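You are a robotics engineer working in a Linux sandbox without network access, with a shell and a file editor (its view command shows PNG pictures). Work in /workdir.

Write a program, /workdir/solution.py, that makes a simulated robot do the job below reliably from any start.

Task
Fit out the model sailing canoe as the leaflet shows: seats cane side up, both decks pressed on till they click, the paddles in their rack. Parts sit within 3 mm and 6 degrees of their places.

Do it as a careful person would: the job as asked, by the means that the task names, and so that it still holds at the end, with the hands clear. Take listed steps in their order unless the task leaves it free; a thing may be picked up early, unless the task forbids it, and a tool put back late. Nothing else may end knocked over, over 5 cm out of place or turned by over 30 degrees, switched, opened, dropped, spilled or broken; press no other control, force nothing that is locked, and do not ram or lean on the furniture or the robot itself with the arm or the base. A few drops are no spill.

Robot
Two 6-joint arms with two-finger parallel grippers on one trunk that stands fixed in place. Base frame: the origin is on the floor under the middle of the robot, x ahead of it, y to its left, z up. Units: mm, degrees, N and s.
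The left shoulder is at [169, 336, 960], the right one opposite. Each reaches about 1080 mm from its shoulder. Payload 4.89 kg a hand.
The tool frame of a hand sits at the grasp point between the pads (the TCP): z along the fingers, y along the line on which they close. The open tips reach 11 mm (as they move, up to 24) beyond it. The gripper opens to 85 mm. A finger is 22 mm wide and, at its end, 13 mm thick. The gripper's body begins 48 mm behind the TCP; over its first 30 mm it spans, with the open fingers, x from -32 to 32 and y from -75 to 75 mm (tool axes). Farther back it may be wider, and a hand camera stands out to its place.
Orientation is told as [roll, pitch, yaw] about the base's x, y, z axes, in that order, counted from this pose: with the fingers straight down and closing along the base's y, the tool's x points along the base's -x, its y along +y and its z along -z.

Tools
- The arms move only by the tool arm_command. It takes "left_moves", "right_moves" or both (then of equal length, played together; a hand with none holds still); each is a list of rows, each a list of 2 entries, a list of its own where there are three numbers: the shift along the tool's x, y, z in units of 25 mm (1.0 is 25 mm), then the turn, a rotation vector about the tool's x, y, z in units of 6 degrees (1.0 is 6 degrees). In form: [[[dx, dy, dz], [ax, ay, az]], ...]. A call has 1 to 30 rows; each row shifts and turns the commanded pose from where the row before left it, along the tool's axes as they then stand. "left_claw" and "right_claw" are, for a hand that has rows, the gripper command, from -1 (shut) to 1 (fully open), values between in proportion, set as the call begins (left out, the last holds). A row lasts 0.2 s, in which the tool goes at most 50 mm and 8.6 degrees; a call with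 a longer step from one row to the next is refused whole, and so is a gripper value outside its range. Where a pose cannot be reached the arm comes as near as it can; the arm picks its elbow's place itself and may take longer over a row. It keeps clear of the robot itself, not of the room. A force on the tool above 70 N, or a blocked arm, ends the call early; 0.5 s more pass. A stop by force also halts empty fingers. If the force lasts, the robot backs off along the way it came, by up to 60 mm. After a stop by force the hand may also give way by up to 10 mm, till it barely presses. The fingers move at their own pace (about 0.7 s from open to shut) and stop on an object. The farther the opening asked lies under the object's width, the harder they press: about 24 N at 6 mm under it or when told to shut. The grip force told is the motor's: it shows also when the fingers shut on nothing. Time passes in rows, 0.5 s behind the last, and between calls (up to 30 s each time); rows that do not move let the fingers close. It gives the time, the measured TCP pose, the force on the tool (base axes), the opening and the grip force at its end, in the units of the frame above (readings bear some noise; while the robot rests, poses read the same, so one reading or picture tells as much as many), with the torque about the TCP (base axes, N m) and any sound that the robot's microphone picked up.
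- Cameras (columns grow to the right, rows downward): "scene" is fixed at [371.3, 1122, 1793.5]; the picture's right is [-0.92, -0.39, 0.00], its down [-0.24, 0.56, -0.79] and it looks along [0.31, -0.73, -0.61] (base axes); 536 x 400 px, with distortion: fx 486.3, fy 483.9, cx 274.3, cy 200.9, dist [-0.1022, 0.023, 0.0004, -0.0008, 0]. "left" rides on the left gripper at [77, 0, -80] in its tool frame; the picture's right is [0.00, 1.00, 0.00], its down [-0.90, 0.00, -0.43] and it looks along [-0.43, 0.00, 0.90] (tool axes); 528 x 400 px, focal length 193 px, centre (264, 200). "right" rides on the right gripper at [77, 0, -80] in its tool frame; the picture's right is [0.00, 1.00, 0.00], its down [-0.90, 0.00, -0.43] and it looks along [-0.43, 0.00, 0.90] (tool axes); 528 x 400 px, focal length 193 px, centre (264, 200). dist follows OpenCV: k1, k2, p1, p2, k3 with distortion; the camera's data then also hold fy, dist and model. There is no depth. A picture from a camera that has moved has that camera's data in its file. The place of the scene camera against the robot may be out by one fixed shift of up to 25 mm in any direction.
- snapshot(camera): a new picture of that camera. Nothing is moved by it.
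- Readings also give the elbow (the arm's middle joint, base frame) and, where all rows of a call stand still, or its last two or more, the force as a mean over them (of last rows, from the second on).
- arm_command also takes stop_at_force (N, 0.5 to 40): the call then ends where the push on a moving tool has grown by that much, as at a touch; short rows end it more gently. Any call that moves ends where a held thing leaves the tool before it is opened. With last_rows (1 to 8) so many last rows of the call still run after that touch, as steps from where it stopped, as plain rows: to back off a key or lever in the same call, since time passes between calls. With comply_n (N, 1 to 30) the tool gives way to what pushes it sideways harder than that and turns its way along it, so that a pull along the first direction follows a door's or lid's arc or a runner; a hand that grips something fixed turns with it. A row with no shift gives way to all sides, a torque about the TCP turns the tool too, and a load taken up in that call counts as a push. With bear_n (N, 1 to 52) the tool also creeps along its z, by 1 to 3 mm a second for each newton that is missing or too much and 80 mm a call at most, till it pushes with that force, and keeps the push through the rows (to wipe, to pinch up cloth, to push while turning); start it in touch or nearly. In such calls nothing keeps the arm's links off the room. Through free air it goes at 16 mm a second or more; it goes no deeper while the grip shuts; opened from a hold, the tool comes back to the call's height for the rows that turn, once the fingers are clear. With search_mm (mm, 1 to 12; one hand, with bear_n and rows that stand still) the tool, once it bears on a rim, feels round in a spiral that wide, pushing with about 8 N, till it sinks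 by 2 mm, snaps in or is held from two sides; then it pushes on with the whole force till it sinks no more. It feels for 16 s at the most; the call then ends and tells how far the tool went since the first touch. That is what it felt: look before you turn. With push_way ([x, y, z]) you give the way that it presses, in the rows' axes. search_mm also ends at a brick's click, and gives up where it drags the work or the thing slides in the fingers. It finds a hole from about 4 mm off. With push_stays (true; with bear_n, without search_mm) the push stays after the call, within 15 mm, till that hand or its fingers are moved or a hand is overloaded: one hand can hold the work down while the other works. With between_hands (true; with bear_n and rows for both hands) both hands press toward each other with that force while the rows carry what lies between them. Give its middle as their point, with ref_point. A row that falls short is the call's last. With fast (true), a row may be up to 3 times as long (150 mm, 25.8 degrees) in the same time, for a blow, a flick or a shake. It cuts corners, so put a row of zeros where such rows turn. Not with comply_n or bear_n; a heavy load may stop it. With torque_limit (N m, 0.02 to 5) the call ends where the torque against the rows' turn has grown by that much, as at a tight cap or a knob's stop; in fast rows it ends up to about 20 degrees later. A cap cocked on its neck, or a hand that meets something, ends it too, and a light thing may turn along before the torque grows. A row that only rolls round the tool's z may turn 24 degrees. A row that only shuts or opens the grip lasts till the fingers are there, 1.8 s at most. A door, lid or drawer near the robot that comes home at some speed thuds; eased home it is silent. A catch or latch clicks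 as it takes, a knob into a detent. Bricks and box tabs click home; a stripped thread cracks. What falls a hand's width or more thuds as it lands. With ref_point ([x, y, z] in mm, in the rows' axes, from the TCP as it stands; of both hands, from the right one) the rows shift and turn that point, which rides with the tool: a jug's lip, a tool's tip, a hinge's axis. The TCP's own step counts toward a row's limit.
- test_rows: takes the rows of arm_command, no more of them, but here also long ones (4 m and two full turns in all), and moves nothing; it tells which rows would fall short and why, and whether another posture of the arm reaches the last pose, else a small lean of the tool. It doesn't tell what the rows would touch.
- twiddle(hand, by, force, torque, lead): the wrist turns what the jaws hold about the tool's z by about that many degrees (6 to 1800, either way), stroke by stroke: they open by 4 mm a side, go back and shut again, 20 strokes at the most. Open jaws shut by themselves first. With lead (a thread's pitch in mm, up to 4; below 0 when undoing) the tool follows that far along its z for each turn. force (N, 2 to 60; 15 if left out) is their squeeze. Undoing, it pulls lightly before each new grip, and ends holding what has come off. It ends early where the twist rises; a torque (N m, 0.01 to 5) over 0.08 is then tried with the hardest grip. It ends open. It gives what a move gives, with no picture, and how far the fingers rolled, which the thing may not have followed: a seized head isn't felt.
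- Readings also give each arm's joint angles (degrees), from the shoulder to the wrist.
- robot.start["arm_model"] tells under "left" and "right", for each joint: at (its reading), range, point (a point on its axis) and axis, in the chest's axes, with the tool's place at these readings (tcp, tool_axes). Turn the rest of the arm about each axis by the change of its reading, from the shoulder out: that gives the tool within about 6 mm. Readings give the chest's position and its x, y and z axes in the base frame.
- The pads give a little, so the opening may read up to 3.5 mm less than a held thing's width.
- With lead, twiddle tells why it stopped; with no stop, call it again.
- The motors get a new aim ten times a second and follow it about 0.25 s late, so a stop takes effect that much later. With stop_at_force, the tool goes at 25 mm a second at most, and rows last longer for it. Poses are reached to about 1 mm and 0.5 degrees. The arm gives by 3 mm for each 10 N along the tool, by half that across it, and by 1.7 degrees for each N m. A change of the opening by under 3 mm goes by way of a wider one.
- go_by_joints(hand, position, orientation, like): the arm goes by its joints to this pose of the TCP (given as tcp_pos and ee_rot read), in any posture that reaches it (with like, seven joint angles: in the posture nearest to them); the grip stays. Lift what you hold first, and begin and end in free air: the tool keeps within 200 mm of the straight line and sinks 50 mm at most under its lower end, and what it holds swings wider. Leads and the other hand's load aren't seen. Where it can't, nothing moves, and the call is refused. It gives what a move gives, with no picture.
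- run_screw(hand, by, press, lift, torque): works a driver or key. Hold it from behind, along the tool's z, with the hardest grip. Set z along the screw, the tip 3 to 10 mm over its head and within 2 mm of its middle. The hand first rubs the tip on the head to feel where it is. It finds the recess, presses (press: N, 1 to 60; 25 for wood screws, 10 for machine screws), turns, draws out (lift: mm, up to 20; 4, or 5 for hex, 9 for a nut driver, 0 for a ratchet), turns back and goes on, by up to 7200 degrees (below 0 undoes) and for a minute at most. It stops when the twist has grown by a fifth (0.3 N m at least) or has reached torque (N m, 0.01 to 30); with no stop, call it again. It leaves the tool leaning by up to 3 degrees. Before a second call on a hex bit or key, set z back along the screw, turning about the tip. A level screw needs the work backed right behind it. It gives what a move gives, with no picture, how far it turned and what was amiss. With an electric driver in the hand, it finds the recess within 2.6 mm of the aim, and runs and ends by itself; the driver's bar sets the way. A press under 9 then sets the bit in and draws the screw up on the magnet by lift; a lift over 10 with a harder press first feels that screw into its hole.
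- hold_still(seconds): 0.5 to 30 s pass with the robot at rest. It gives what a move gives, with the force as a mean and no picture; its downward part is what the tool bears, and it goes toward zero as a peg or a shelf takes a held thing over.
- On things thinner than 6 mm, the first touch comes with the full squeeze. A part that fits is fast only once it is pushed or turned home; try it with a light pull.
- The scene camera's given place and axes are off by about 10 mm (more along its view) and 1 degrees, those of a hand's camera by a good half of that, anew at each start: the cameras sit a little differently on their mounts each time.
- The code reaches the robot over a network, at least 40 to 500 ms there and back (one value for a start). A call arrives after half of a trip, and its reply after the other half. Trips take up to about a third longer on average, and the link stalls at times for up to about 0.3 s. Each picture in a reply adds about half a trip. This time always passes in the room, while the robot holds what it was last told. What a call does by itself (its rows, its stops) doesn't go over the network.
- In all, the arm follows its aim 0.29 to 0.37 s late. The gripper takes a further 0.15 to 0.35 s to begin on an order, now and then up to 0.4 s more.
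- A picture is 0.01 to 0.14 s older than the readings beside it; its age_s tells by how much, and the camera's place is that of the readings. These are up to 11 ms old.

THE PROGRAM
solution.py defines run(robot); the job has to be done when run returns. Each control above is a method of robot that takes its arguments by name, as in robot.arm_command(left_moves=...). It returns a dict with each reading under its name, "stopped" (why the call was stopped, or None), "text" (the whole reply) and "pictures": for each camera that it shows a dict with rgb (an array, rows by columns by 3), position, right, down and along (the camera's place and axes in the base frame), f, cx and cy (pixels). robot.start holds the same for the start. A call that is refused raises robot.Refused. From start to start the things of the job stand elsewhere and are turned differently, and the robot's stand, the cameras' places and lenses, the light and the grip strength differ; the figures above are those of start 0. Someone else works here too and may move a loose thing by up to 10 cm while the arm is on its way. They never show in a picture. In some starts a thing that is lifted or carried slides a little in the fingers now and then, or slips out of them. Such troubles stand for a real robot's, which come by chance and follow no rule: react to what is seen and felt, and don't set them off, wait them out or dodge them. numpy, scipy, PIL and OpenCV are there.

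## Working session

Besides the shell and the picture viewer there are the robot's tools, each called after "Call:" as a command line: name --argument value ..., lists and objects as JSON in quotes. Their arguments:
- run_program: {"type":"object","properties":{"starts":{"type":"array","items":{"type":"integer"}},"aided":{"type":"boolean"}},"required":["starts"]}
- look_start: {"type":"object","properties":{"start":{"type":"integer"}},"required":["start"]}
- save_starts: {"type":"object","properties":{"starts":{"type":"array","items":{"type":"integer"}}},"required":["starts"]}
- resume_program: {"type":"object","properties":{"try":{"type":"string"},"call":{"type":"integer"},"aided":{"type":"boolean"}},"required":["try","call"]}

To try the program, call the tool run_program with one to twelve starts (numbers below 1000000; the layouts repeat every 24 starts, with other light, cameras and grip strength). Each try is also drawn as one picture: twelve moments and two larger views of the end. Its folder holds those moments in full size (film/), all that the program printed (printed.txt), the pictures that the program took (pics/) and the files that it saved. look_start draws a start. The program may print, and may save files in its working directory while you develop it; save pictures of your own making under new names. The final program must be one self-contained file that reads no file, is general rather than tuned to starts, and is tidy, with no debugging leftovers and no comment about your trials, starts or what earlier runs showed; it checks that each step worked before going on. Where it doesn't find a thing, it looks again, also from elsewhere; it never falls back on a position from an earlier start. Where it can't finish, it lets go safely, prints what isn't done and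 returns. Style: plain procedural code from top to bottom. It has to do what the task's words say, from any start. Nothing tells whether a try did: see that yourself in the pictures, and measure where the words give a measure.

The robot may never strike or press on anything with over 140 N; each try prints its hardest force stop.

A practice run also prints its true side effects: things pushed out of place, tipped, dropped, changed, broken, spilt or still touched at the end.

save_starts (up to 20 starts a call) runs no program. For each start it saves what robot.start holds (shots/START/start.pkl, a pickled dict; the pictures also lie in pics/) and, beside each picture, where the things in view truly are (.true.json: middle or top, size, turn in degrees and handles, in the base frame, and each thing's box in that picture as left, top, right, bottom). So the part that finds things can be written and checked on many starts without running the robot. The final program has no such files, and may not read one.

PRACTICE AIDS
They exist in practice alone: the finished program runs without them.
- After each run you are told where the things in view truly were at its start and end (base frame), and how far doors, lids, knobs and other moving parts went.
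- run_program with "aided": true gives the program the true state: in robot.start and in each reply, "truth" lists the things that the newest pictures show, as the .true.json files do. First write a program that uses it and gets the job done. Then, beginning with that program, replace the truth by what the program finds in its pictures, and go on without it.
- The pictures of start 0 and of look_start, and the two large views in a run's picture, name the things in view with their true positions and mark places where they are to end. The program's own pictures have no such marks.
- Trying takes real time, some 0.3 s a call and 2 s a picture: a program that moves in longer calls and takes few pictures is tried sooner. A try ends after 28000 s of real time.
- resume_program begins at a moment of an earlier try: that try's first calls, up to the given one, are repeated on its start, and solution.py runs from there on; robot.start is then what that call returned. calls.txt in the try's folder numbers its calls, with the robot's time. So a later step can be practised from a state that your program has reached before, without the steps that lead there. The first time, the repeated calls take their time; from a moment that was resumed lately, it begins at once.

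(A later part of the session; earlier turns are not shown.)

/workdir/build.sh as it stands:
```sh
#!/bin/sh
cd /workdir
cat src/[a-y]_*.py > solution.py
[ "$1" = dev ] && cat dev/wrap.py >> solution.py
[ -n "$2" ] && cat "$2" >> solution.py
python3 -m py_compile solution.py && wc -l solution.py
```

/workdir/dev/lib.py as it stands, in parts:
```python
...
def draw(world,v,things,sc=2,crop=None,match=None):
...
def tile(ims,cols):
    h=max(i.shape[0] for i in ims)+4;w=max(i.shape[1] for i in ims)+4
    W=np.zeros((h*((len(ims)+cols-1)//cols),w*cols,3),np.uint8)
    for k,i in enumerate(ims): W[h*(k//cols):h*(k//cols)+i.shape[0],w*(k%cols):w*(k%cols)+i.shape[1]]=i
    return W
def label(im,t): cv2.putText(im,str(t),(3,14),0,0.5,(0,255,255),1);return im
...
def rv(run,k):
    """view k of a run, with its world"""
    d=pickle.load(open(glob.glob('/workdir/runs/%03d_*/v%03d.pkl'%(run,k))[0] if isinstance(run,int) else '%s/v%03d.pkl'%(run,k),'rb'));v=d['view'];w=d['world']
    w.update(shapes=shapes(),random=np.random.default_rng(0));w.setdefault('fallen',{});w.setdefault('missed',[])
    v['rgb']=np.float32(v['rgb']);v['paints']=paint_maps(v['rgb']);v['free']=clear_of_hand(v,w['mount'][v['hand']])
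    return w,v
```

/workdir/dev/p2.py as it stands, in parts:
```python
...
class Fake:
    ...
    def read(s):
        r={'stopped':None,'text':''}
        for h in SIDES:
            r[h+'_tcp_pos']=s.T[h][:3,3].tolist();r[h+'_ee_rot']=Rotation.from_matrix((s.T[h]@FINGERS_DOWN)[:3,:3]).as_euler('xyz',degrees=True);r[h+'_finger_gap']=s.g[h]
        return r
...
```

Call:
run_program --starts '[102,109,110,111,112,113,114,115,116,117,118,119]' --aided true

```text
start 102: the program ran to its end; ended at 1400 s after 586 calls; force stops 0; side effects: none; picture: runs/036_start102/film.png
truly, at the start (base frame, mm): short seat middle [854.0, 385.0, 748.0], turned -163.0 degrees; carrying yoke middle [876.0, 196.0, 760.0], turned -100.0 degrees; long seat middle [866.0, 139.0, 760.0], turned -100.0 degrees; mast thwart middle [850.0, 26.0, 744.0], turned -101.0 degrees; floor board middle [1006.0, -345.0, 744.0], turned 56.0 degrees; mast middle [897.0, -240.0, 838.0], turned -90.0 degrees; pennant middle [899.0, -442.0, 783.0], turned 90.0 degrees; paddle middle [898.0, -338.0, 811.0], turned 0.0 degrees; paddle middle [898.0, -379.0, 811.0], turned 0.0 degrees; bow deck middle [703.0, -349.0, 752.0], turned 121.0 degrees; stern deck middle [655.0, 268.0, 752.0], turned -16.0 degrees; canoe hull middle [722.0, -40.0, 789.0], turned -90.0 degrees; parts block middle [898.0, -340.0, 751.0], turned -90.0 degrees
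truly, at the end (base frame, mm): short seat middle [698.0, 72.0, 813.0], turned 90.0 degrees; carrying yoke middle [698.0, -40.0, 813.0], turned -89.0 degrees; long seat middle [698.0, -98.0, 813.0], turned -90.0 degrees; mast thwart middle [698.0, -158.0, 813.0], turned -90.0 degrees; floor board middle [698.0, -40.0, 784.0], turned -90.0 degrees; mast middle [697.0, -104.0, 872.0], turned -90.0 degrees; pennant middle [698.0, 154.0, 860.0], turned -89.0 degrees; paddle middle [780.0, 8.0, 826.0], turned -90.0 degrees; paddle middle [781.0, 72.0, 826.0], turned 90.0 degrees; bow deck middle [698.0, -219.0, 826.0], turned -88.0 degrees; stern deck middle [698.0, 139.0, 826.0], turned -90.0 degrees
The canoe is fitted out.

start 109: the program ran to its end; ended at 2678 s after 903 calls; force stops 0; side effects: none; picture: runs/036_start109/film.png
truly, at the start (base frame, mm): short seat middle [881.0, 439.0, 747.0], turned -33.0 degrees; carrying yoke middle [922.0, 231.0, 760.0], turned -89.0 degrees; long seat middle [923.0, 173.0, 760.0], turned -89.0 degrees; mast thwart middle [782.0, 430.0, 744.0], turned -132.0 degrees; floor board middle [898.0, 0.0, 744.0], turned 127.0 degrees; mast middle [894.0, -254.0, 838.0], turned -104.0 degrees; pennant middle [844.0, -450.0, 783.0], turned 75.0 degrees; paddle middle [870.0, -349.0, 811.0], turned -15.0 degrees; paddle middle [860.0, -389.0, 811.0], turned -15.0 degrees; bow deck middle [725.0, -375.0, 752.0], turned 157.0 degrees; stern deck middle [742.0, 328.0, 752.0], turned 85.0 degrees; parts block middle [870.0, -351.0, 751.0], turned -105.0 degrees; wooden triangle middle [804.0, -525.0, 748.0], turned -42.0 degrees; canoe hull middle [722.0, 10.0, 789.0], turned -90.0 degrees
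truly, at the end (base frame, mm): short seat middle [697.0, 122.0, 813.0], turned -90.0 degrees; carrying yoke middle [697.0, 10.0, 813.0], turned -90.0 degrees; long seat middle [698.0, -48.0, 813.0], turned -90.0 degrees; mast thwart middle [697.0, -107.0, 813.0], turned -90.0 degrees; floor board middle [697.0, 10.0, 784.0], turned 90.0 degrees; mast middle [698.0, -54.0, 872.0], turned -90.0 degrees; pennant middle [697.0, 204.0, 860.0], turned -90.0 degrees; paddle middle [779.0, 58.0, 826.0], turned -89.0 degrees; paddle middle [781.0, 122.0, 826.0], turned 90.0 degrees; bow deck middle [698.0, -169.0, 826.0], turned -91.0 degrees; stern deck middle [697.0, 189.0, 826.0], turned -90.0 degrees
The canoe is fitted out.

start 110: the program ran to its end; ended at 1789 s after 737 calls; force stops 0; side effects: none; picture: runs/036_start110/film.png
truly, at the start (base frame, mm): short seat middle [969.0, 397.0, 744.0], turned -6.0 degrees; carrying yoke middle [913.0, 192.0, 760.0], turned -90.0 degrees; long seat middle [913.0, 134.0, 760.0], turned -90.0 degrees; mast thwart middle [899.0, 329.0, 755.0], turned 0.0 degrees; floor board middle [831.0, 107.0, 744.0], turned 96.0 degrees; mast middle [858.0, -153.0, 838.0], turned -79.0 degrees; pennant middle [897.0, -351.0, 783.0], turned 101.0 degrees; paddle middle [877.0, -249.0, 811.0], turned 11.0 degrees; paddle middle [885.0, -289.0, 811.0], turned 11.0 degrees; bow deck middle [699.0, -379.0, 752.0], turned 48.0 degrees; stern deck middle [689.0, 291.0, 752.0], turned -13.0 degrees; canoe hull middle [722.0, -40.0, 789.0], turned -90.0 degrees; parts block middle [878.0, -251.0, 751.0], turned -79.0 degrees
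truly, at the end (base frame, mm): short seat middle [698.0, 71.0, 813.0], turned 90.0 degrees; carrying yoke middle [698.0, -40.0, 813.0], turned 90.0 degrees; long seat middle [698.0, -98.0, 813.0], turned -90.0 degrees; mast thwart middle [698.0, -158.0, 813.0], turned -90.0 degrees; floor board middle [698.0, -41.0, 784.0], turned -90.0 degrees; mast middle [698.0, -104.0, 872.0], turned -90.0 degrees; pennant middle [698.0, 154.0, 860.0], turned -91.0 degrees; paddle middle [782.0, 8.0, 826.0], turned 90.0 degrees; paddle middle [779.0, 72.0, 826.0], turned 90.0 degrees; bow deck middle [698.0, -219.0, 826.0], turned -90.0 degrees; stern deck middle [698.0, 139.0, 826.0], turned -90.0 degrees
The canoe is fitted out.

start 111: the program ran to its end; ended at 1578 s after 557 calls; force stops 0; side effects: none; picture: runs/036_start111/film.png
truly, at the start (base frame, mm): short seat middle [891.0, 209.0, 758.0], turned -46.0 degrees; carrying yoke middle [905.0, 135.0, 760.0], turned -90.0 degrees; long seat middle [905.0, 77.0, 760.0], turned -90.0 degrees; mast thwart middle [823.0, 87.0, 744.0], turned 11.0 degrees; floor board middle [905.0, -101.0, 744.0], turned 56.0 degrees; mast middle [862.0, -344.0, 838.0], turned -83.0 degrees; pennant middle [886.0, -544.0, 783.0], turned 97.0 degrees; paddle middle [874.0, -441.0, 811.0], turned 7.0 degrees; paddle middle [879.0, -482.0, 811.0], turned 7.0 degrees; bow deck middle [1047.0, -344.0, 752.0], turned 43.0 degrees; stern deck middle [1048.0, 242.0, 752.0], turned -180.0 degrees; canoe hull middle [722.0, -90.0, 789.0], turned -90.0 degrees
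truly, at the end (base frame, mm): short seat middle [698.0, 22.0, 813.0], turned -90.0 degrees; carrying yoke middle [698.0, -90.0, 813.0], turned -90.0 degrees; long seat middle [698.0, -148.0, 813.0], turned -90.0 degrees; mast thwart middle [698.0, -208.0, 813.0], turned 90.0 degrees; floor board middle [698.0, -90.0, 784.0], turned 90.0 degrees; mast middle [698.0, -154.0, 872.0], turned -90.0 degrees; pennant middle [698.0, 103.0, 860.0], turned -90.0 degrees; paddle middle [778.0, -42.0, 826.0], turned -90.0 degrees; paddle middle [780.0, 22.0, 826.0], turned 90.0 degrees; bow deck middle [697.0, -269.0, 826.0], turned -90.0 degrees; stern deck middle [698.0, 89.0, 826.0], turned -90.0 degrees
The canoe is fitted out.

start 112: the program ran to its end; ended at 1322 s after 536 calls; force stops 0; side effects: none; picture: runs/036_start112/film.png
truly, at the start (base frame, mm): short seat middle [788.0, 385.0, 744.0], turned 93.0 degrees; carrying yoke middle [909.0, 173.0, 760.0], turned -89.0 degrees; long seat middle [909.0, 115.0, 760.0], turned -89.0 degrees; mast thwart middle [888.0, 15.0, 744.0], turned 23.0 degrees; floor board middle [932.0, -43.0, 744.0], turned 102.0 degrees; mast middle [944.0, -218.0, 838.0], turned -94.0 degrees; pennant middle [931.0, -420.0, 783.0], turned 86.0 degrees; paddle middle [938.0, -316.0, 811.0], turned -4.0 degrees; paddle middle [935.0, -357.0, 811.0], turned -4.0 degrees; bow deck middle [700.0, -379.0, 752.0], turned -22.0 degrees; stern deck middle [807.0, 295.0, 752.0], turned 75.0 degrees; canoe hull middle [722.0, -40.0, 789.0], turned -90.0 degrees; parts rest middle [908.0, 218.0, 748.0], turned -89.0 degrees
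truly, at the end (base frame, mm): short seat middle [698.0, 72.0, 813.0], turned 90.0 degrees; carrying yoke middle [698.0, -40.0, 813.0], turned -90.0 degrees; long seat middle [698.0, -98.0, 813.0], turned -90.0 degrees; mast thwart middle [698.0, -157.0, 813.0], turned 90.0 degrees; floor board middle [698.0, -40.0, 784.0], turned 90.0 degrees; mast middle [698.0, -104.0, 872.0], turned -90.0 degrees; pennant middle [698.0, 154.0, 860.0], turned -90.0 degrees; paddle middle [779.0, 8.0, 826.0], turned -90.0 degrees; paddle middle [781.0, 72.0, 826.0], turned 90.0 degrees; bow deck middle [698.0, -219.0, 826.0], turned -91.0 degrees; stern deck middle [698.0, 139.0, 826.0], turned -90.0 degrees
The canoe is fitted out.

start 113: the program ran to its end; ended at 1584 s after 601 calls; force stops 0; side effects: none; picture: runs/036_start113/film.png
truly, at the start (base frame, mm): short seat middle [888.0, 501.0, 744.0], turned 111.0 degrees; carrying yoke middle [895.0, 270.0, 760.0], turned -88.0 degrees; long seat middle [896.0, 212.0, 760.0], turned -88.0 degrees; mast thwart middle [981.0, 326.0, 744.0], turned 169.0 degrees; floor board middle [987.0, -201.0, 744.0], turned 101.0 degrees; mast middle [881.0, -120.0, 838.0], turned -97.0 degrees; pennant middle [855.0, -320.0, 783.0], turned 83.0 degrees; paddle middle [869.0, -217.0, 811.0], turned -7.0 degrees; paddle middle [863.0, -258.0, 811.0], turned -7.0 degrees; bow deck middle [689.0, -267.0, 752.0], turned 108.0 degrees; stern deck middle [763.0, 403.0, 752.0], turned -125.0 degrees; wooden circle middle [750.0, -590.0, 748.0], turned -90.0 degrees
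truly, at the end (base frame, mm): short seat middle [698.0, 172.0, 813.0], turned 90.0 degrees; carrying yoke middle [698.0, 60.0, 813.0], turned -90.0 degrees; long seat middle [698.0, 2.0, 813.0], turned -90.0 degrees; mast thwart middle [698.0, -58.0, 813.0], turned 90.0 degrees; floor board middle [698.0, 59.0, 784.0], turned 90.0 degrees; mast middle [698.0, -4.0, 872.0], turned -90.0 degrees; pennant middle [697.0, 254.0, 860.0], turned -87.0 degrees; paddle middle [781.0, 108.0, 826.0], turned -90.0 degrees; paddle middle [781.0, 172.0, 826.0], turned 90.0 degrees; bow deck middle [698.0, -119.0, 826.0], turned -92.0 degrees; stern deck middle [698.0, 239.0, 826.0], turned -90.0 degrees
The canoe is fitted out.

start 114: the program ran to its end; ended at 1444 s after 436 calls; force stops 0; side effects: none; picture: runs/036_start114/film.png
truly, at the start (base frame, mm): short seat middle [801.0, 442.0, 744.0], turned -109.0 degrees; carrying yoke middle [904.0, 241.0, 760.0], turned -96.0 degrees; long seat middle [898.0, 184.0, 760.0], turned -96.0 degrees; mast thwart middle [957.0, 378.0, 755.0], turned -39.0 degrees; floor board middle [841.0, 14.0, 744.0], turned 101.0 degrees; mast middle [876.0, -203.0, 838.0], turned -68.0 degrees; pennant middle [952.0, -391.0, 783.0], turned 112.0 degrees; paddle middle [913.0, -294.0, 811.0], turned 22.0 degrees; paddle middle [928.0, -332.0, 811.0], turned 22.0 degrees; bow deck middle [652.0, -382.0, 752.0], turned -139.0 degrees; stern deck middle [931.0, -22.0, 752.0], turned -75.0 degrees; parts block middle [914.0, -296.0, 751.0], turned -68.0 degrees; canoe hull middle [722.0, 10.0, 789.0], turned -90.0 degrees; wooden triangle middle [804.0, -525.0, 748.0], turned -42.0 degrees
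truly, at the end (base frame, mm): short seat middle [698.0, 123.0, 813.0], turned -90.0 degrees; carrying yoke middle [698.0, 11.0, 813.0], turned -90.0 degrees; long seat middle [701.0, -8.0, 803.0], turned -85.0 degrees; mast thwart middle [957.0, 378.0, 755.0], turned -39.0 degrees; floor board middle [699.0, 12.0, 784.0], turned 90.0 degrees; mast middle [876.0, -203.0, 838.0], turned -68.0 degrees; pennant middle [952.0, -391.0, 783.0], turned 112.0 degrees; paddle middle [913.0, -294.0, 811.0], turned 22.0 degrees; paddle middle [928.0, -332.0, 811.0], turned 22.0 degrees; bow deck middle [652.0, -382.0, 752.0], turned -139.0 degrees; stern deck middle [931.0, -22.0, 752.0], turned -75.0 degrees
Not fitted: long seat, mast thwart, bow deck, stern deck, aft paddle, fore paddle, mast, pennant

start 115: the program ran to its end; ended at 1542 s after 591 calls; force stops 0; side effects: none; picture: runs/036_start115/film.png
truly, at the start (base frame, mm): short seat middle [824.0, 308.0, 757.0], turned -133.0 degrees; carrying yoke middle [873.0, 182.0, 760.0], turned -83.0 degrees; long seat middle [879.0, 125.0, 760.0], turned -83.0 degrees; mast thwart middle [854.0, 65.0, 744.0], turned -119.0 degrees; floor board middle [930.0, -125.0, 744.0], turned -20.0 degrees; mast middle [858.0, -267.0, 838.0], turned -78.0 degrees; pennant middle [899.0, -465.0, 783.0], turned 102.0 degrees; paddle middle [878.0, -363.0, 811.0], turned 11.0 degrees; paddle middle [886.0, -403.0, 811.0], turned 11.0 degrees; bow deck middle [660.0, -345.0, 752.0], turned -21.0 degrees; stern deck middle [987.0, 366.0, 752.0], turned -144.0 degrees; parts rest middle [867.0, 227.0, 748.0], turned -83.0 degrees; canoe hull middle [722.0, -40.0, 789.0], turned -90.0 degrees
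truly, at the end (base frame, mm): short seat middle [697.0, 72.0, 813.0], turned -90.0 degrees; carrying yoke middle [698.0, -40.0, 813.0], turned -90.0 degrees; long seat middle [698.0, -98.0, 813.0], turned -91.0 degrees; mast thwart middle [698.0, -158.0, 813.0], turned -90.0 degrees; floor board middle [698.0, -40.0, 784.0], turned -90.0 degrees; mast middle [698.0, -104.0, 872.0], turned -89.0 degrees; pennant middle [698.0, 153.0, 860.0], turned -90.0 degrees; paddle middle [781.0, 8.0, 826.0], turned -90.0 degrees; paddle middle [782.0, 72.0, 826.0], turned 90.0 degrees; bow deck middle [698.0, -219.0, 826.0], turned -90.0 degrees; stern deck middle [698.0, 139.0, 826.0], turned -90.0 degrees
The canoe is fitted out.

start 116: the program ran to its end; ended at 1982 s after 677 calls; force stops 0; side effects: none; picture: runs/036_start116/film.png
truly, at the start (base frame, mm): short seat middle [853.0, 92.0, 744.0], turned 143.0 degrees; carrying yoke middle [904.0, 218.0, 760.0], turned -88.0 degrees; long seat middle [906.0, 160.0, 760.0], turned -88.0 degrees; mast thwart middle [965.0, 54.0, 744.0], turned -10.0 degrees; floor board middle [895.0, -103.0, 744.0], turned 165.0 degrees; mast middle [882.0, -275.0, 838.0], turned -81.0 degrees; pennant middle [912.0, -475.0, 783.0], turned 99.0 degrees; paddle middle [897.0, -372.0, 811.0], turned 8.0 degrees; paddle middle [903.0, -412.0, 811.0], turned 8.0 degrees; bow deck middle [769.0, -342.0, 752.0], turned -128.0 degrees; stern deck middle [1031.0, 365.0, 752.0], turned -84.0 degrees; canoe hull middle [722.0, -40.0, 789.0], turned -90.0 degrees
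truly, at the end (base frame, mm): short seat middle [698.0, 72.0, 813.0], turned 90.0 degrees; carrying yoke middle [698.0, -40.0, 813.0], turned -90.0 degrees; long seat middle [698.0, -98.0, 813.0], turned 90.0 degrees; mast thwart middle [698.0, -157.0, 813.0], turned -90.0 degrees; floor board middle [698.0, -39.0, 784.0], turned 90.0 degrees; mast middle [698.0, -104.0, 872.0], turned -90.0 degrees; pennant middle [698.0, 153.0, 860.0], turned -90.0 degrees; paddle middle [780.0, 8.0, 826.0], turned 90.0 degrees; paddle middle [781.0, 72.0, 826.0], turned 90.0 degrees; bow deck middle [698.0, -219.0, 826.0], turned -90.0 degrees; stern deck middle [698.0, 139.0, 826.0], turned -90.0 degrees
The canoe is fitted out.

start 117: the program ran to its end; ended at 1509 s after 578 calls; force stops 0; side effects: none; picture: runs/036_start117/film.png
truly, at the start (base frame, mm): short seat middle [679.0, 325.0, 744.0], turned -108.0 degrees; carrying yoke middle [899.0, 253.0, 760.0], turned -104.0 degrees; long seat middle [885.0, 197.0, 760.0], turned -104.0 degrees; mast thwart middle [906.0, -6.0, 744.0], turned -78.0 degrees; floor board middle [951.0, -189.0, 744.0], turned -68.0 degrees; mast middle [858.0, -213.0, 838.0], turned -95.0 degrees; pennant middle [842.0, -415.0, 783.0], turned 85.0 degrees; paddle middle [850.0, -311.0, 811.0], turned -5.0 degrees; paddle middle [847.0, -352.0, 811.0], turned -5.0 degrees; bow deck middle [701.0, -377.0, 752.0], turned -76.0 degrees; stern deck middle [932.0, 76.0, 752.0], turned -92.0 degrees; canoe hull middle [722.0, 10.0, 789.0], turned -90.0 degrees
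truly, at the end (base frame, mm): short seat middle [698.0, 122.0, 813.0], turned -90.0 degrees; carrying yoke middle [698.0, 10.0, 813.0], turned -89.0 degrees; long seat middle [698.0, -48.0, 813.0], turned -90.0 degrees; mast thwart middle [698.0, -107.0, 813.0], turned -90.0 degrees; floor board middle [698.0, 10.0, 784.0], turned -90.0 degrees; mast middle [698.0, -54.0, 872.0], turned -90.0 degrees; pennant middle [698.0, 204.0, 860.0], turned -91.0 degrees; paddle middle [779.0, 58.0, 826.0], turned -90.0 degrees; paddle middle [780.0, 122.0, 826.0], turned 90.0 degrees; bow deck middle [698.0, -169.0, 826.0], turned -90.0 degrees; stern deck middle [698.0, 189.0, 826.0], turned -90.0 degrees
The canoe is fitted out.

start 118: the program ran to its end; ended at 1754 s after 803 calls; force stops 0; side effects: none; picture: runs/036_start118/film.png
truly, at the start (base frame, mm): short seat middle [835.0, 456.0, 744.0], turned 71.0 degrees; carrying yoke middle [880.0, 230.0, 760.0], turned -90.0 degrees; long seat middle [881.0, 172.0, 760.0], turned -90.0 degrees; mast thwart middle [905.0, 441.0, 747.0], turned -153.0 degrees; floor board middle [932.0, 42.0, 744.0], turned 111.0 degrees; mast middle [919.0, -199.0, 838.0], turned -108.0 degrees; pennant middle [856.0, -390.0, 783.0], turned 72.0 degrees; paddle middle [889.0, -292.0, 811.0], turned -18.0 degrees; paddle middle [876.0, -331.0, 811.0], turned -18.0 degrees; bow deck middle [668.0, -348.0, 752.0], turned -138.0 degrees; stern deck middle [710.0, 424.0, 752.0], turned 45.0 degrees; parts rest middle [880.0, 275.0, 748.0], turned -90.0 degrees
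truly, at the end (base frame, mm): short seat middle [698.0, 122.0, 813.0], turned 90.0 degrees; carrying yoke middle [698.0, 10.0, 813.0], turned -90.0 degrees; long seat middle [698.0, -48.0, 813.0], turned -90.0 degrees; mast thwart middle [698.0, -107.0, 813.0], turned 90.0 degrees; floor board middle [698.0, 10.0, 784.0], turned 90.0 degrees; mast middle [698.0, -54.0, 872.0], turned -90.0 degrees; pennant middle [698.0, 204.0, 860.0], turned -91.0 degrees; paddle middle [780.0, 58.0, 826.0], turned 91.0 degrees; paddle middle [782.0, 122.0, 826.0], turned 90.0 degrees; bow deck middle [698.0, -169.0, 826.0], turned -90.0 degrees; stern deck middle [698.0, 189.0, 826.0], turned -90.0 degrees
The canoe is fitted out.

start 119: the program ran to its end; ended at 2358 s after 579 calls; force stops 0; side effects: none; picture: runs/036_start119/film.png
truly, at the start (base frame, mm): short seat middle [901.0, 404.0, 744.0], turned -73.0 degrees; carrying yoke middle [918.0, 190.0, 760.0], turned -96.0 degrees; long seat middle [911.0, 132.0, 760.0], turned -96.0 degrees; mast thwart middle [888.0, 23.0, 744.0], turned 167.0 degrees; floor board middle [971.0, -88.0, 744.0], turned -71.0 degrees; mast middle [973.0, -252.0, 838.0], turned -116.0 degrees; pennant middle [883.0, -433.0, 783.0], turned 64.0 degrees; paddle middle [930.0, -339.0, 811.0], turned -26.0 degrees; paddle middle [911.0, -376.0, 811.0], turned -26.0 degrees; bow deck middle [695.0, -411.0, 752.0], turned 173.0 degrees; stern deck middle [747.0, 322.0, 752.0], turned -5.0 degrees; parts rest middle [923.0, 235.0, 748.0], turned -96.0 degrees; canoe hull middle [722.0, -40.0, 789.0], turned -90.0 degrees
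truly, at the end (base frame, mm): short seat middle [701.0, 72.0, 783.0], turned -166.0 degrees; carrying yoke middle [918.0, 190.0, 760.0], turned -96.0 degrees; long seat middle [911.0, 132.0, 760.0], turned -96.0 degrees; mast thwart middle [888.0, 23.0, 744.0], turned 167.0 degrees; floor board middle [698.0, -40.0, 784.0], turned 90.0 degrees; mast middle [973.0, -252.0, 838.0], turned -116.0 degrees; pennant middle [883.0, -433.0, 783.0], turned 64.0 degrees; paddle middle [930.0, -339.0, 811.0], turned -26.0 degrees; paddle middle [911.0, -376.0, 811.0], turned -26.0 degrees; bow deck middle [695.0, -411.0, 752.0], turned 173.0 degrees; stern deck middle [747.0, 322.0, 752.0], turned -5.0 degrees
Not fitted: short seat, yoke, long seat, mast thwart, bow deck, stern deck, aft paddle, fore paddle, mast, pennant
```

```bash
cd /workdir; grep -h -c "DROPPED" runs/036_*/log.txt | tr '\n' ' '; echo; for d in runs/036_*; do grep -A12 "HARNESS drags" $d/log.txt | grep -E "HARNESS drag|located|   !" | cut -c1-190 | sed "s/^/${d: -3} /"; done | head -50; F='\*\*|   !|plan|take|insert|set down'; for s in 114 119; do echo "### $s"; awk '/DROPPED/{f=1} f' runs/036_start$s/log.txt | grep -E "$F" | grep -v '\*\* fallen' | cut -c1-200 | head -16; done
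```

```text
1 3 2 2 1 1 1 1 3 2 2 2 
109 [2102 3455 p259] ** HARNESS drags stern deck from [741.7 329.7 740.4] -95
109 [2144 3500 p259] ** HARNESS dragged True expects [641.9 396.3 740.4]
109 [2163 3517 p262] ** located stern deck True (array([643.4, 393.2, 752.4]), [0.0, -0.0, 1.0]) truth [([643.0, 393.0, 752.0], 85.0, 0)]
110 [ 813 1458 p125] ** HARNESS drags bow deck from [ 697.2 -381.   740.6] 48
110 [ 851 1514 p125] ** HARNESS dragged True expects [ 814.9 -357.5  740.6]
110 [ 868 1540 p128] ** located bow deck True (array([ 815.3, -356.1,  752.9]), [-0.0, 0.0, 1.0]) truth [([815.0, -355.0, 752.0], 48.0, 0)]
111 [ 154  316 p19] ** HARNESS drags floor board from [ 905.  -100.7  744.8] 56
111 [ 189  370 p19] ** HARNESS dragged True expects [ 855.1 -134.1  744.8]
111 [ 202  390 p22] ** located floor board True (array([ 854.5, -135.4,  745.3]), [-0.0, -0.0, 1.0]) truth [([854.0, -135.0, 744.0], 56.0, 0)]
113 [ 142  251 p19] ** HARNESS drags floor board from [ 986.2 -200.9  744.9] -79
113 [ 181  328 p19] ** HARNESS dragged True expects [ 952.9 -250.8  744.9]
113 [ 201  355 p22] ** located floor board True (array([ 953.1, -251. ,  745.4]), [-0.0, 0.0, 1.0]) truth [([954.0, -251.0, 744.0], 101.0, 0)]
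113 [ 589 1070 p80] ** HARNESS drags mast thwart from [981.3 326.  743.9] 79
113 [ 627 1131 p80] ** HARNESS dragged True expects [957.9 443.7 743.9]
113 [ 644 1155 p83] ** located mast thwart True (array([969. , 408.8, 744.5]), [0.0, -0.0, 1.0]) truth [([969.0, 409.0, 744.0], 171.0, 0)]
115 [ 135  292 p19] ** HARNESS drags floor board from [ 929.9 -124.9  744.7] -20
115 [ 171  350 p19] ** HARNESS dragged True expects [906.5  -7.2 744.7]
115 [ 185  375 p22] ** located floor board True (array([906.3,  -7.7, 745.1]), [0.0, 0.01, 1.0]) truth [([907.0, -7.0, 744.0], -19.0, 0)]
115 [ 758 1430 p105] ** HARNESS drags bow deck from [ 657.7 -344.4  740.2] -21
115 [ 795 1484 p105] ** HARNESS dragged True expects [ 646.  -403.2  740.2]
115 [ 812 1508 p108] ** located bow deck True (array([ 648.6, -402.1,  752.2]), [0.0, 0.0, 1.0]) truth [([649.0, -402.0, 752.0], -21.0, 0)]
115 [ 958 1718 p128] ** HARNESS drags stern deck from [962.1 293.5 739.9] 33
115 [ 996 1760 p128] ** HARNESS dragged True expects [985.5 175.8 739.9]
115 [1010 1783 p131] ** located stern deck True (array([988.6, 184.2, 751.6]), [-0.0, -0.01, 1.0]) truth [([989.0, 184.0, 752.0], -147.0, 0)]
116 [ 145  318 p19] ** HARNESS drags floor board from [ 895.9 -102.5  745.4] 165
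116 [ 173  355 p19] ** HARNESS dragged True expects [884.2 -43.6 745.4]
116 [ 188  376 p22] ** located floor board True (array([915.5, -23.5, 745. ]), [-0.0, -0.0, 1.0]) truth [([915.0, -24.0, 744.0], 154.0, 0)]
116 [1003 1575 p117] ** HARNESS drags bow deck from [ 770.3 -340.3  740.3] -128
116 [1052 1665 p117] ** HARNESS dragged True expects [ 652.6 -316.9  740.3]
116 [1069 1690 p120] ** located bow deck True (array([ 652.6, -318.7,  752.6]), [0.0, 0.0, 1.0]) truth [([652.0, -319.0, 752.0], -128.0, 0)]
116 [1096 1721 p123]    ! right [] ['heard: thud'] gap 21.0 [656.8, -297.2, 888.6]
117 [ 137  322 p19] ** HARNESS drags floor board from [ 951.5 -189.2  745.7] 112
117 [ 184  388 p19] ** HARNESS dragged True expects [ 974.9 -306.9  745.7]
117 [ 204  419 p22] ** located floor board True (array([ 964.5, -250.4,  744.8]), [0.0, 0.0, 1.0]) truth [([965.0, -251.0, 744.0], -68.0, 0)]
117 [ 424  932 p50] ** HARNESS drags short seat from [679.3 324.8 744.7] -18
117 [ 458  977 p50] ** HARNESS dragged True expects [738.2 336.5 744.7]
117 [ 473 1001 p53] ** located short seat True (array([737.4, 336.3, 744.5]), [-0.01, -0.0, 1.0]) truth [([737.0, 336.0, 744.0], -108.0, 0)]
117 [ 997 1864 p137] ** HARNESS drags stern deck from [931.3  74.3 740.6] 88
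117 [1045 1923 p137] ** HARNESS dragged True expects [864.6 -25.5 740.6]
117 [1059 1945 p140] ** located stern deck True (array([900.4,  24.6, 752.6]), [-0.01, -0.0, 1.0]) truth [([900.0, 25.0, 752.0], -95.0, 0)]
118 [ 125  287 p19] ** HARNESS drags floor board from [932.   41.8 745.4] 111
118 [ 161  339 p19] ** HARNESS dragged True expects [873.2  30.1 745.4]
118 [ 173  360 p22] ** located floor board True (array([872.8,  29.8, 745.6]), [-0.0, -0.0, 1.0]) truth [([873.0, 30.0, 744.0], 111.0, 0)]
118 [ 500  956 p76] ** HARNESS drags bow deck from [ 668.8 -346.1  741.2] -138
118 [ 543 1023 p76] ** HARNESS dragged True expects [ 786.4 -322.7  741.2]
118 [ 561 1055 p79] ** located bow deck True (array([ 783.2, -324. ,  753.2]), [0.0, -0.0, 1.0]) truth [([783.0, -324.0, 752.0], -138.0, 0)]
119 [ 489 1047 p53] ** HARNESS drags short seat from [901.2 403.6 744.1] 16
119 [ 524 1091 p53] ** HARNESS dragged True expects [783.5 380.2 744.1]
119 [ 544 1117 p56] ** located short seat True (array([785.9, 380.8, 743.9]), [0.01, -0.0, 1.0]) truth [([786.0, 381.0, 744.0], -73.0, 0)]
### 114
[ 346  581 p55] ** DROPPED long seat [716.2 -25.8 959.2]
[ 443  944 p69] ** located long seat True (array([714.7, -22.9, 808.8]), [0.38, 0.19, 0.9]) truth [([715.0, -22.0, 807.0], -65.0, 24)]
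[ 443  944 p69] plan long seat ('left', 'cost 1.8 w 26 open 38', array([695.1, -38.4, 822.8,  26.7, -24.8,  28.8]), 'to', array([680.6, -47.8, 836.5,   0. , -12. ,  -0.1]), 'tip 0')
[ 471  973 p70] ** take failed long seat gap 38.0
[ 551 1110 p84] ** located long seat True (array([703.8,  -8.5, 803. ]), [0.46, 0.09, 0.88]) truth [([704.0, -9.0, 802.0], -95.0, 27)]
[ 551 1112 p84] plan long seat None
[ 551 1128 p84] plan long seat ('left', 'cost 0.4 w 26 open 38', array([695. ,  -9.8, 824.1,   4. , -15.7,  -4.6]), 'to', array([700. , -47.8, 836.5,   0. ,  12. ,  -0.1]), 'tip 0')
[ 551 1128 p84] plan long seat ('left', 'cost 5.6 w 26 open 38', array([722.1, -15. , 842.2,   8.6,  -3.9,  -2.3]), 'to', array([859.7,  45. , 771.2, -24. ,   3.8,  90.9]), 'tip 0')
[ 596 1163 p85] ** take failed long seat gap 38.2
[ 691 1320 p99] ** located long seat True (array([702.4, -11.4, 802.1]), [0.45, 0.06, 0.89]) truth [([702.0, -12.0, 802.0], -86.0, 26)]
[ 691 1331 p99] plan long seat None
[ 691 1547 p99] plan long seat None
[ 691 1621 p99] ** plan drag long seat ('left', array([702.4, -15.8, 836.3, -15. ,  -0. , -90. ]), array([ -4.9, -24.5,   0. ]))
[ 740 1668 p99] ** drag long seat True
[ 841 1857 p116] ** located long seat True (array([699.2, -14.9, 803.5]), [0.27, 0.46, 0.84]) truth [([700.0, -15.0, 803.0], -76.0, 34)]
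[ 841 1866 p116] plan long seat None
### 119
[ 189  343 p22] ** DROPPED floor board [747.1  -9.1 979.5]
[ 306  570 p36] ** located floor board True (array([777.1, -49.5, 776. ]), [-0.17, 0.02, 0.99]) truth [([777.0, -50.0, 775.0], -78.0, 170)]
[ 306  591 p36] plan floor board None
[ 306  813 p36] plan floor board ('right', 'cost 1.9 w 26 open 38', array([777.5, -53.1, 797.5,   9.6,   1. , -78.4]), 'to', array([698.1, -40.2, 806.4,  -0. ,   0. ,  90. ]), 'tip 0')
[ 306  813 p36] plan floor board ('right', 'cost 5.6 w 26 open 32', array([777.8, -38.5, 803.5,  -3.8,   6.2, -77. ]), 'to', array([ 854.8, -135.3,  770.3,   12. ,   -7.9,   90.8]), 'tip 0')
[ 362  862 p39] take floor board gap 26.4
[ 383  880 p39] set down [ 858.1 -120.2  745.1]
[ 396  896 p42] ** located floor board True (array([ 858.9, -119.7,  744.6]), [-0.0, -0.0, 1.0]) truth [([859.0, -120.0, 744.0], 91.0, 180)]
[ 396  897 p42] plan floor board ('right', 'cost 1.9 w 26 open 38', array([ 858.9, -119.6,  766.4,   -0.2,   -0.1,   90.6]), 'to', array([698.1, -40.2, 806.4,  -0. ,   0. ,  90. ]), 'tip 0')
[ 418  926 p45] take floor board gap 26.0
[ 453  991 p48] insert
[ 489 1047 p53] ** HARNESS drags short seat from [901.2 403.6 744.1] 16
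[ 489 1049 p53] ** plan drag short seat ('left', array([901.2, 403.6, 772.4,   0. ,  -0. ,   0. ]), array([-117.7,  -23.4,    0. ]))
[ 524 1091 p53] ** drag short seat True
[ 524 1091 p53] ** HARNESS dragged True expects [783.5 380.2 744.1]
[ 544 1117 p56] ** located short seat True (array([785.9, 380.8, 743.9]), [0.01, -0.0, 1.0]) truth [([786.0, 381.0, 744.0], -73.0, 0)]
```

```bash
cd /workdir && grep -E "HARNESS drops|DROPPED" runs/036_start114/log.txt runs/036_start119/log.txt | cut -c1-170; awk '/ 443  944/{f=1} f' runs/036_start114/log.txt | head -6 | cut -c1-200; F='\*\*|   !|plan|take|insert|set down'; awk '/DROPPED short/{f=1} f' runs/036_start119/log.txt | grep -E "$F" | grep -v '\*\* fallen' | cut -c1-200 | head -14; cd dev; export OMP_NUM_THREADS=1 OPENBLAS_NUM_THREADS=1; cat > n6.py <<'E'
from replay import *
ims=[]
for d,n,ks in (('114','long seat',(67,69,82,84,97,114)),('119','short seat',(71,72,73))):
  for k in ks:
    w,v=rv('/workdir/runs/036_start'+d,k)
    w2,_=rv('/workdir/runs/036_start'+d,k+2)
    P=w['poses'].get(n,w['fallen'].get(n))
    ims.append(label(draw(w,v,{n:P},2,170),'%s %d'%(d,k)))
cv2.imwrite('/tmp/a.png',tile(ims,5))
E
python3 n6.py
```

```text
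runs/036_start114/log.txt:[ 338  575 p55] ** HARNESS drops long seat at [718.2 -26.5 847.4] hull [698.1  10.2]
runs/036_start114/log.txt:[ 346  581 p55] ** DROPPED long seat [716.2 -25.8 959.2]
runs/036_start119/log.txt:[ 179  335 p22] ** HARNESS drops floor board at [751.5 -56.4 862.6] hull [698.1 -40.2]
runs/036_start119/log.txt:[ 189  343 p22] ** DROPPED floor board [747.1  -9.1 979.5]
runs/036_start119/log.txt:[ 576 1155 p59] ** HARNESS drops short seat at [692.5  66.5 886. ] hull [698.1 -40.2]
runs/036_start119/log.txt:[ 586 1164 p59] ** DROPPED short seat [698.8  67.3 999.9]
[ 443  944 p69] ** located long seat True (array([714.7, -22.9, 808.8]), [0.38, 0.19, 0.9]) truth [([715.0, -22.0, 807.0], -65.0, 24)]
[ 443  944 p69] plan long seat ('left', 'cost 1.8 w 26 open 38', array([695.1, -38.4, 822.8,  26.7, -24.8,  28.8]), 'to', array([680.6, -47.8, 836.5,   0. , -12. ,  -0.1]), 'tip 0')
[ 471  973 p70] ** take failed long seat gap 38.0
[ 500 1014 p78] hull True (array([698.1,  10.2, 740.7]), np.float64(-0.09)) [array([ 0.8, -1.6,  0.5,  0.7, -0.4,  0. ]), array([-1. ,  5.2, -3.6, -0.1, -0.2,  0. ])]
[ 500 1016 p78] near rest [909.1 285.7 740.7] hd -96 tilt 1 moved 0.1/0.0 met 0.85 col 0.95 [70, 71, 72, 73]
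[ 500 1016 p78] near block [ 913.5 -296.3  740.9] hd -68 tilt 0 moved 0.1/0.0 met 0.78 col 0.87 [70, 71, 72, 73]
[ 586 1164 p59] ** DROPPED short seat [698.8  67.3 999.9]
[ 690 1351 p73] ** located short seat True (array([700.9,  71.5, 783.6]), [-0.0, 0.01, 1.0]) truth [([701.0, 72.0, 783.0], -166.0, 0)]
[ 690 1359 p73] plan short seat None
[ 690 1596 p73] plan short seat None
[ 690 1600 p73] ** plan drag short seat None
[ 690 1600 p73] ** drag short seat False
[ 831 1820 p87] ** located short seat True (array([700.9,  71.6, 783.5]), [0.0, -0.0, 1.0]) truth [([701.0, 72.0, 783.0], -166.0, 0)]
[ 831 1825 p87] plan short seat None
[ 831 1966 p87] plan short seat None
[ 831 1970 p87] ** plan drag short seat None
[ 831 1970 p87] ** drag short seat False
[ 982 2183 p101] ** located short seat True (array([700.5,  71.4, 783.6]), [0.0, 0.0, 1.0]) truth [([701.0, 72.0, 783.0], -166.0, 0)]
[ 982 2189 p101] plan short seat None
[ 982 2386 p101] plan short seat None
```

View /tmp/a.png

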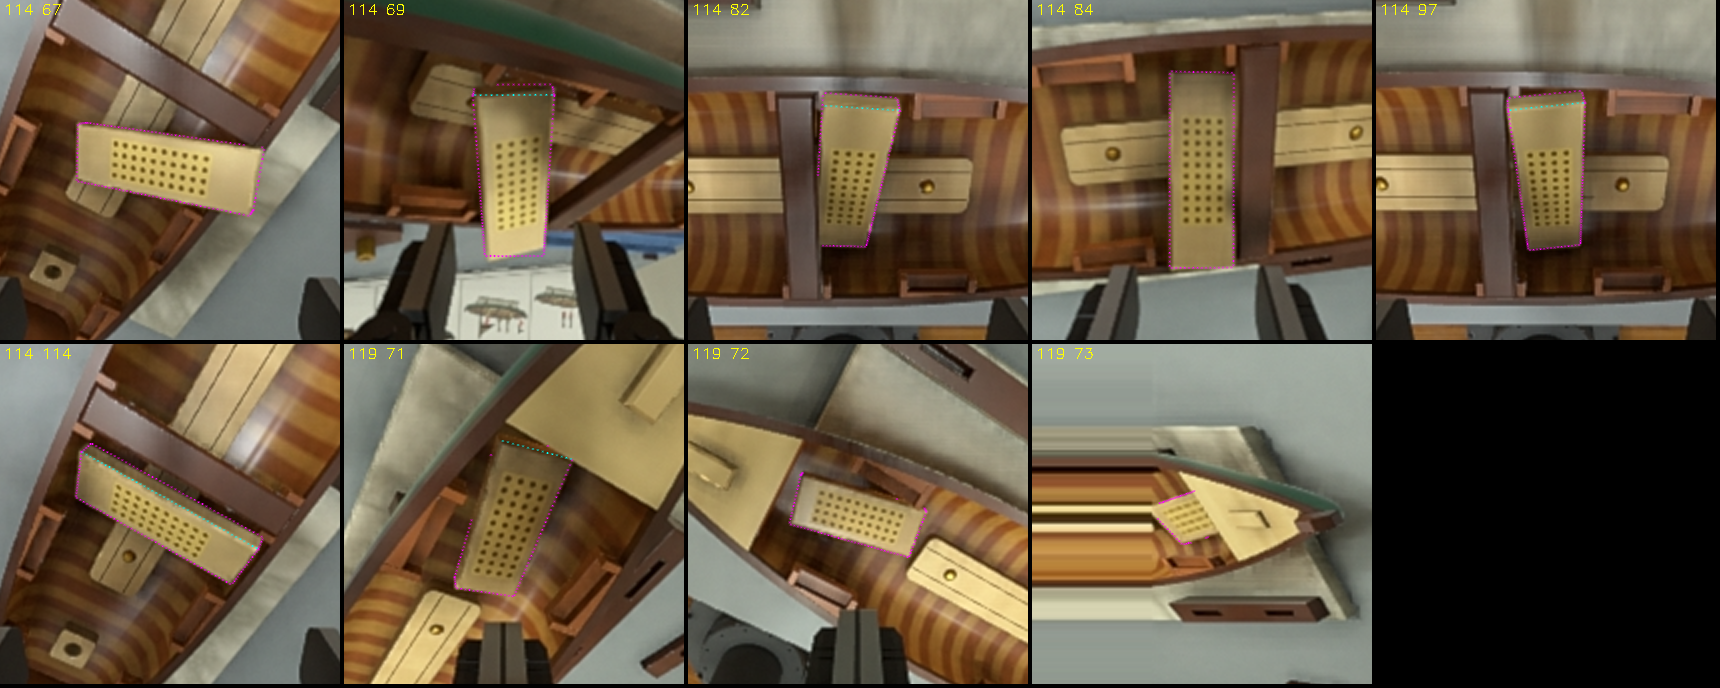

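```bash
cd /workdir && ./build.sh && rm -rf old/src_037 && cp -r src old/src_037 && cp solution.py old/solution_037.py && (python3 -m pyflakes solution.py 2>&1 | head); grep -nE "DBG|_log|pickle|open\(|truth|HARNESS|time\.|print\(" solution.py; awk 'length>160' solution.py | wc -l; python3 - <<'E'
import ast,re
s=open('/workdir/solution.py').read();t=ast.parse(s)
names=[n.name for n in t.body if isinstance(n,ast.FunctionDef)]+[x.id for n in t.body if isinstance(n,ast.Assign) for tt in n.targets for x in ast.walk(tt) if isinstance(x,ast.Name)]
print('unused',[n for n in names if len(re.findall(r'\b%s\b'%n,s))<2])
E
```

```text
2025 solution.py
python3.13: No module named pyflakes
2022:        print("A call was refused:", refusal)
2025:    print("Not fitted: " + ", ".join(missing) if missing else "The canoe is fitted out.")
0
unused ['run']
```

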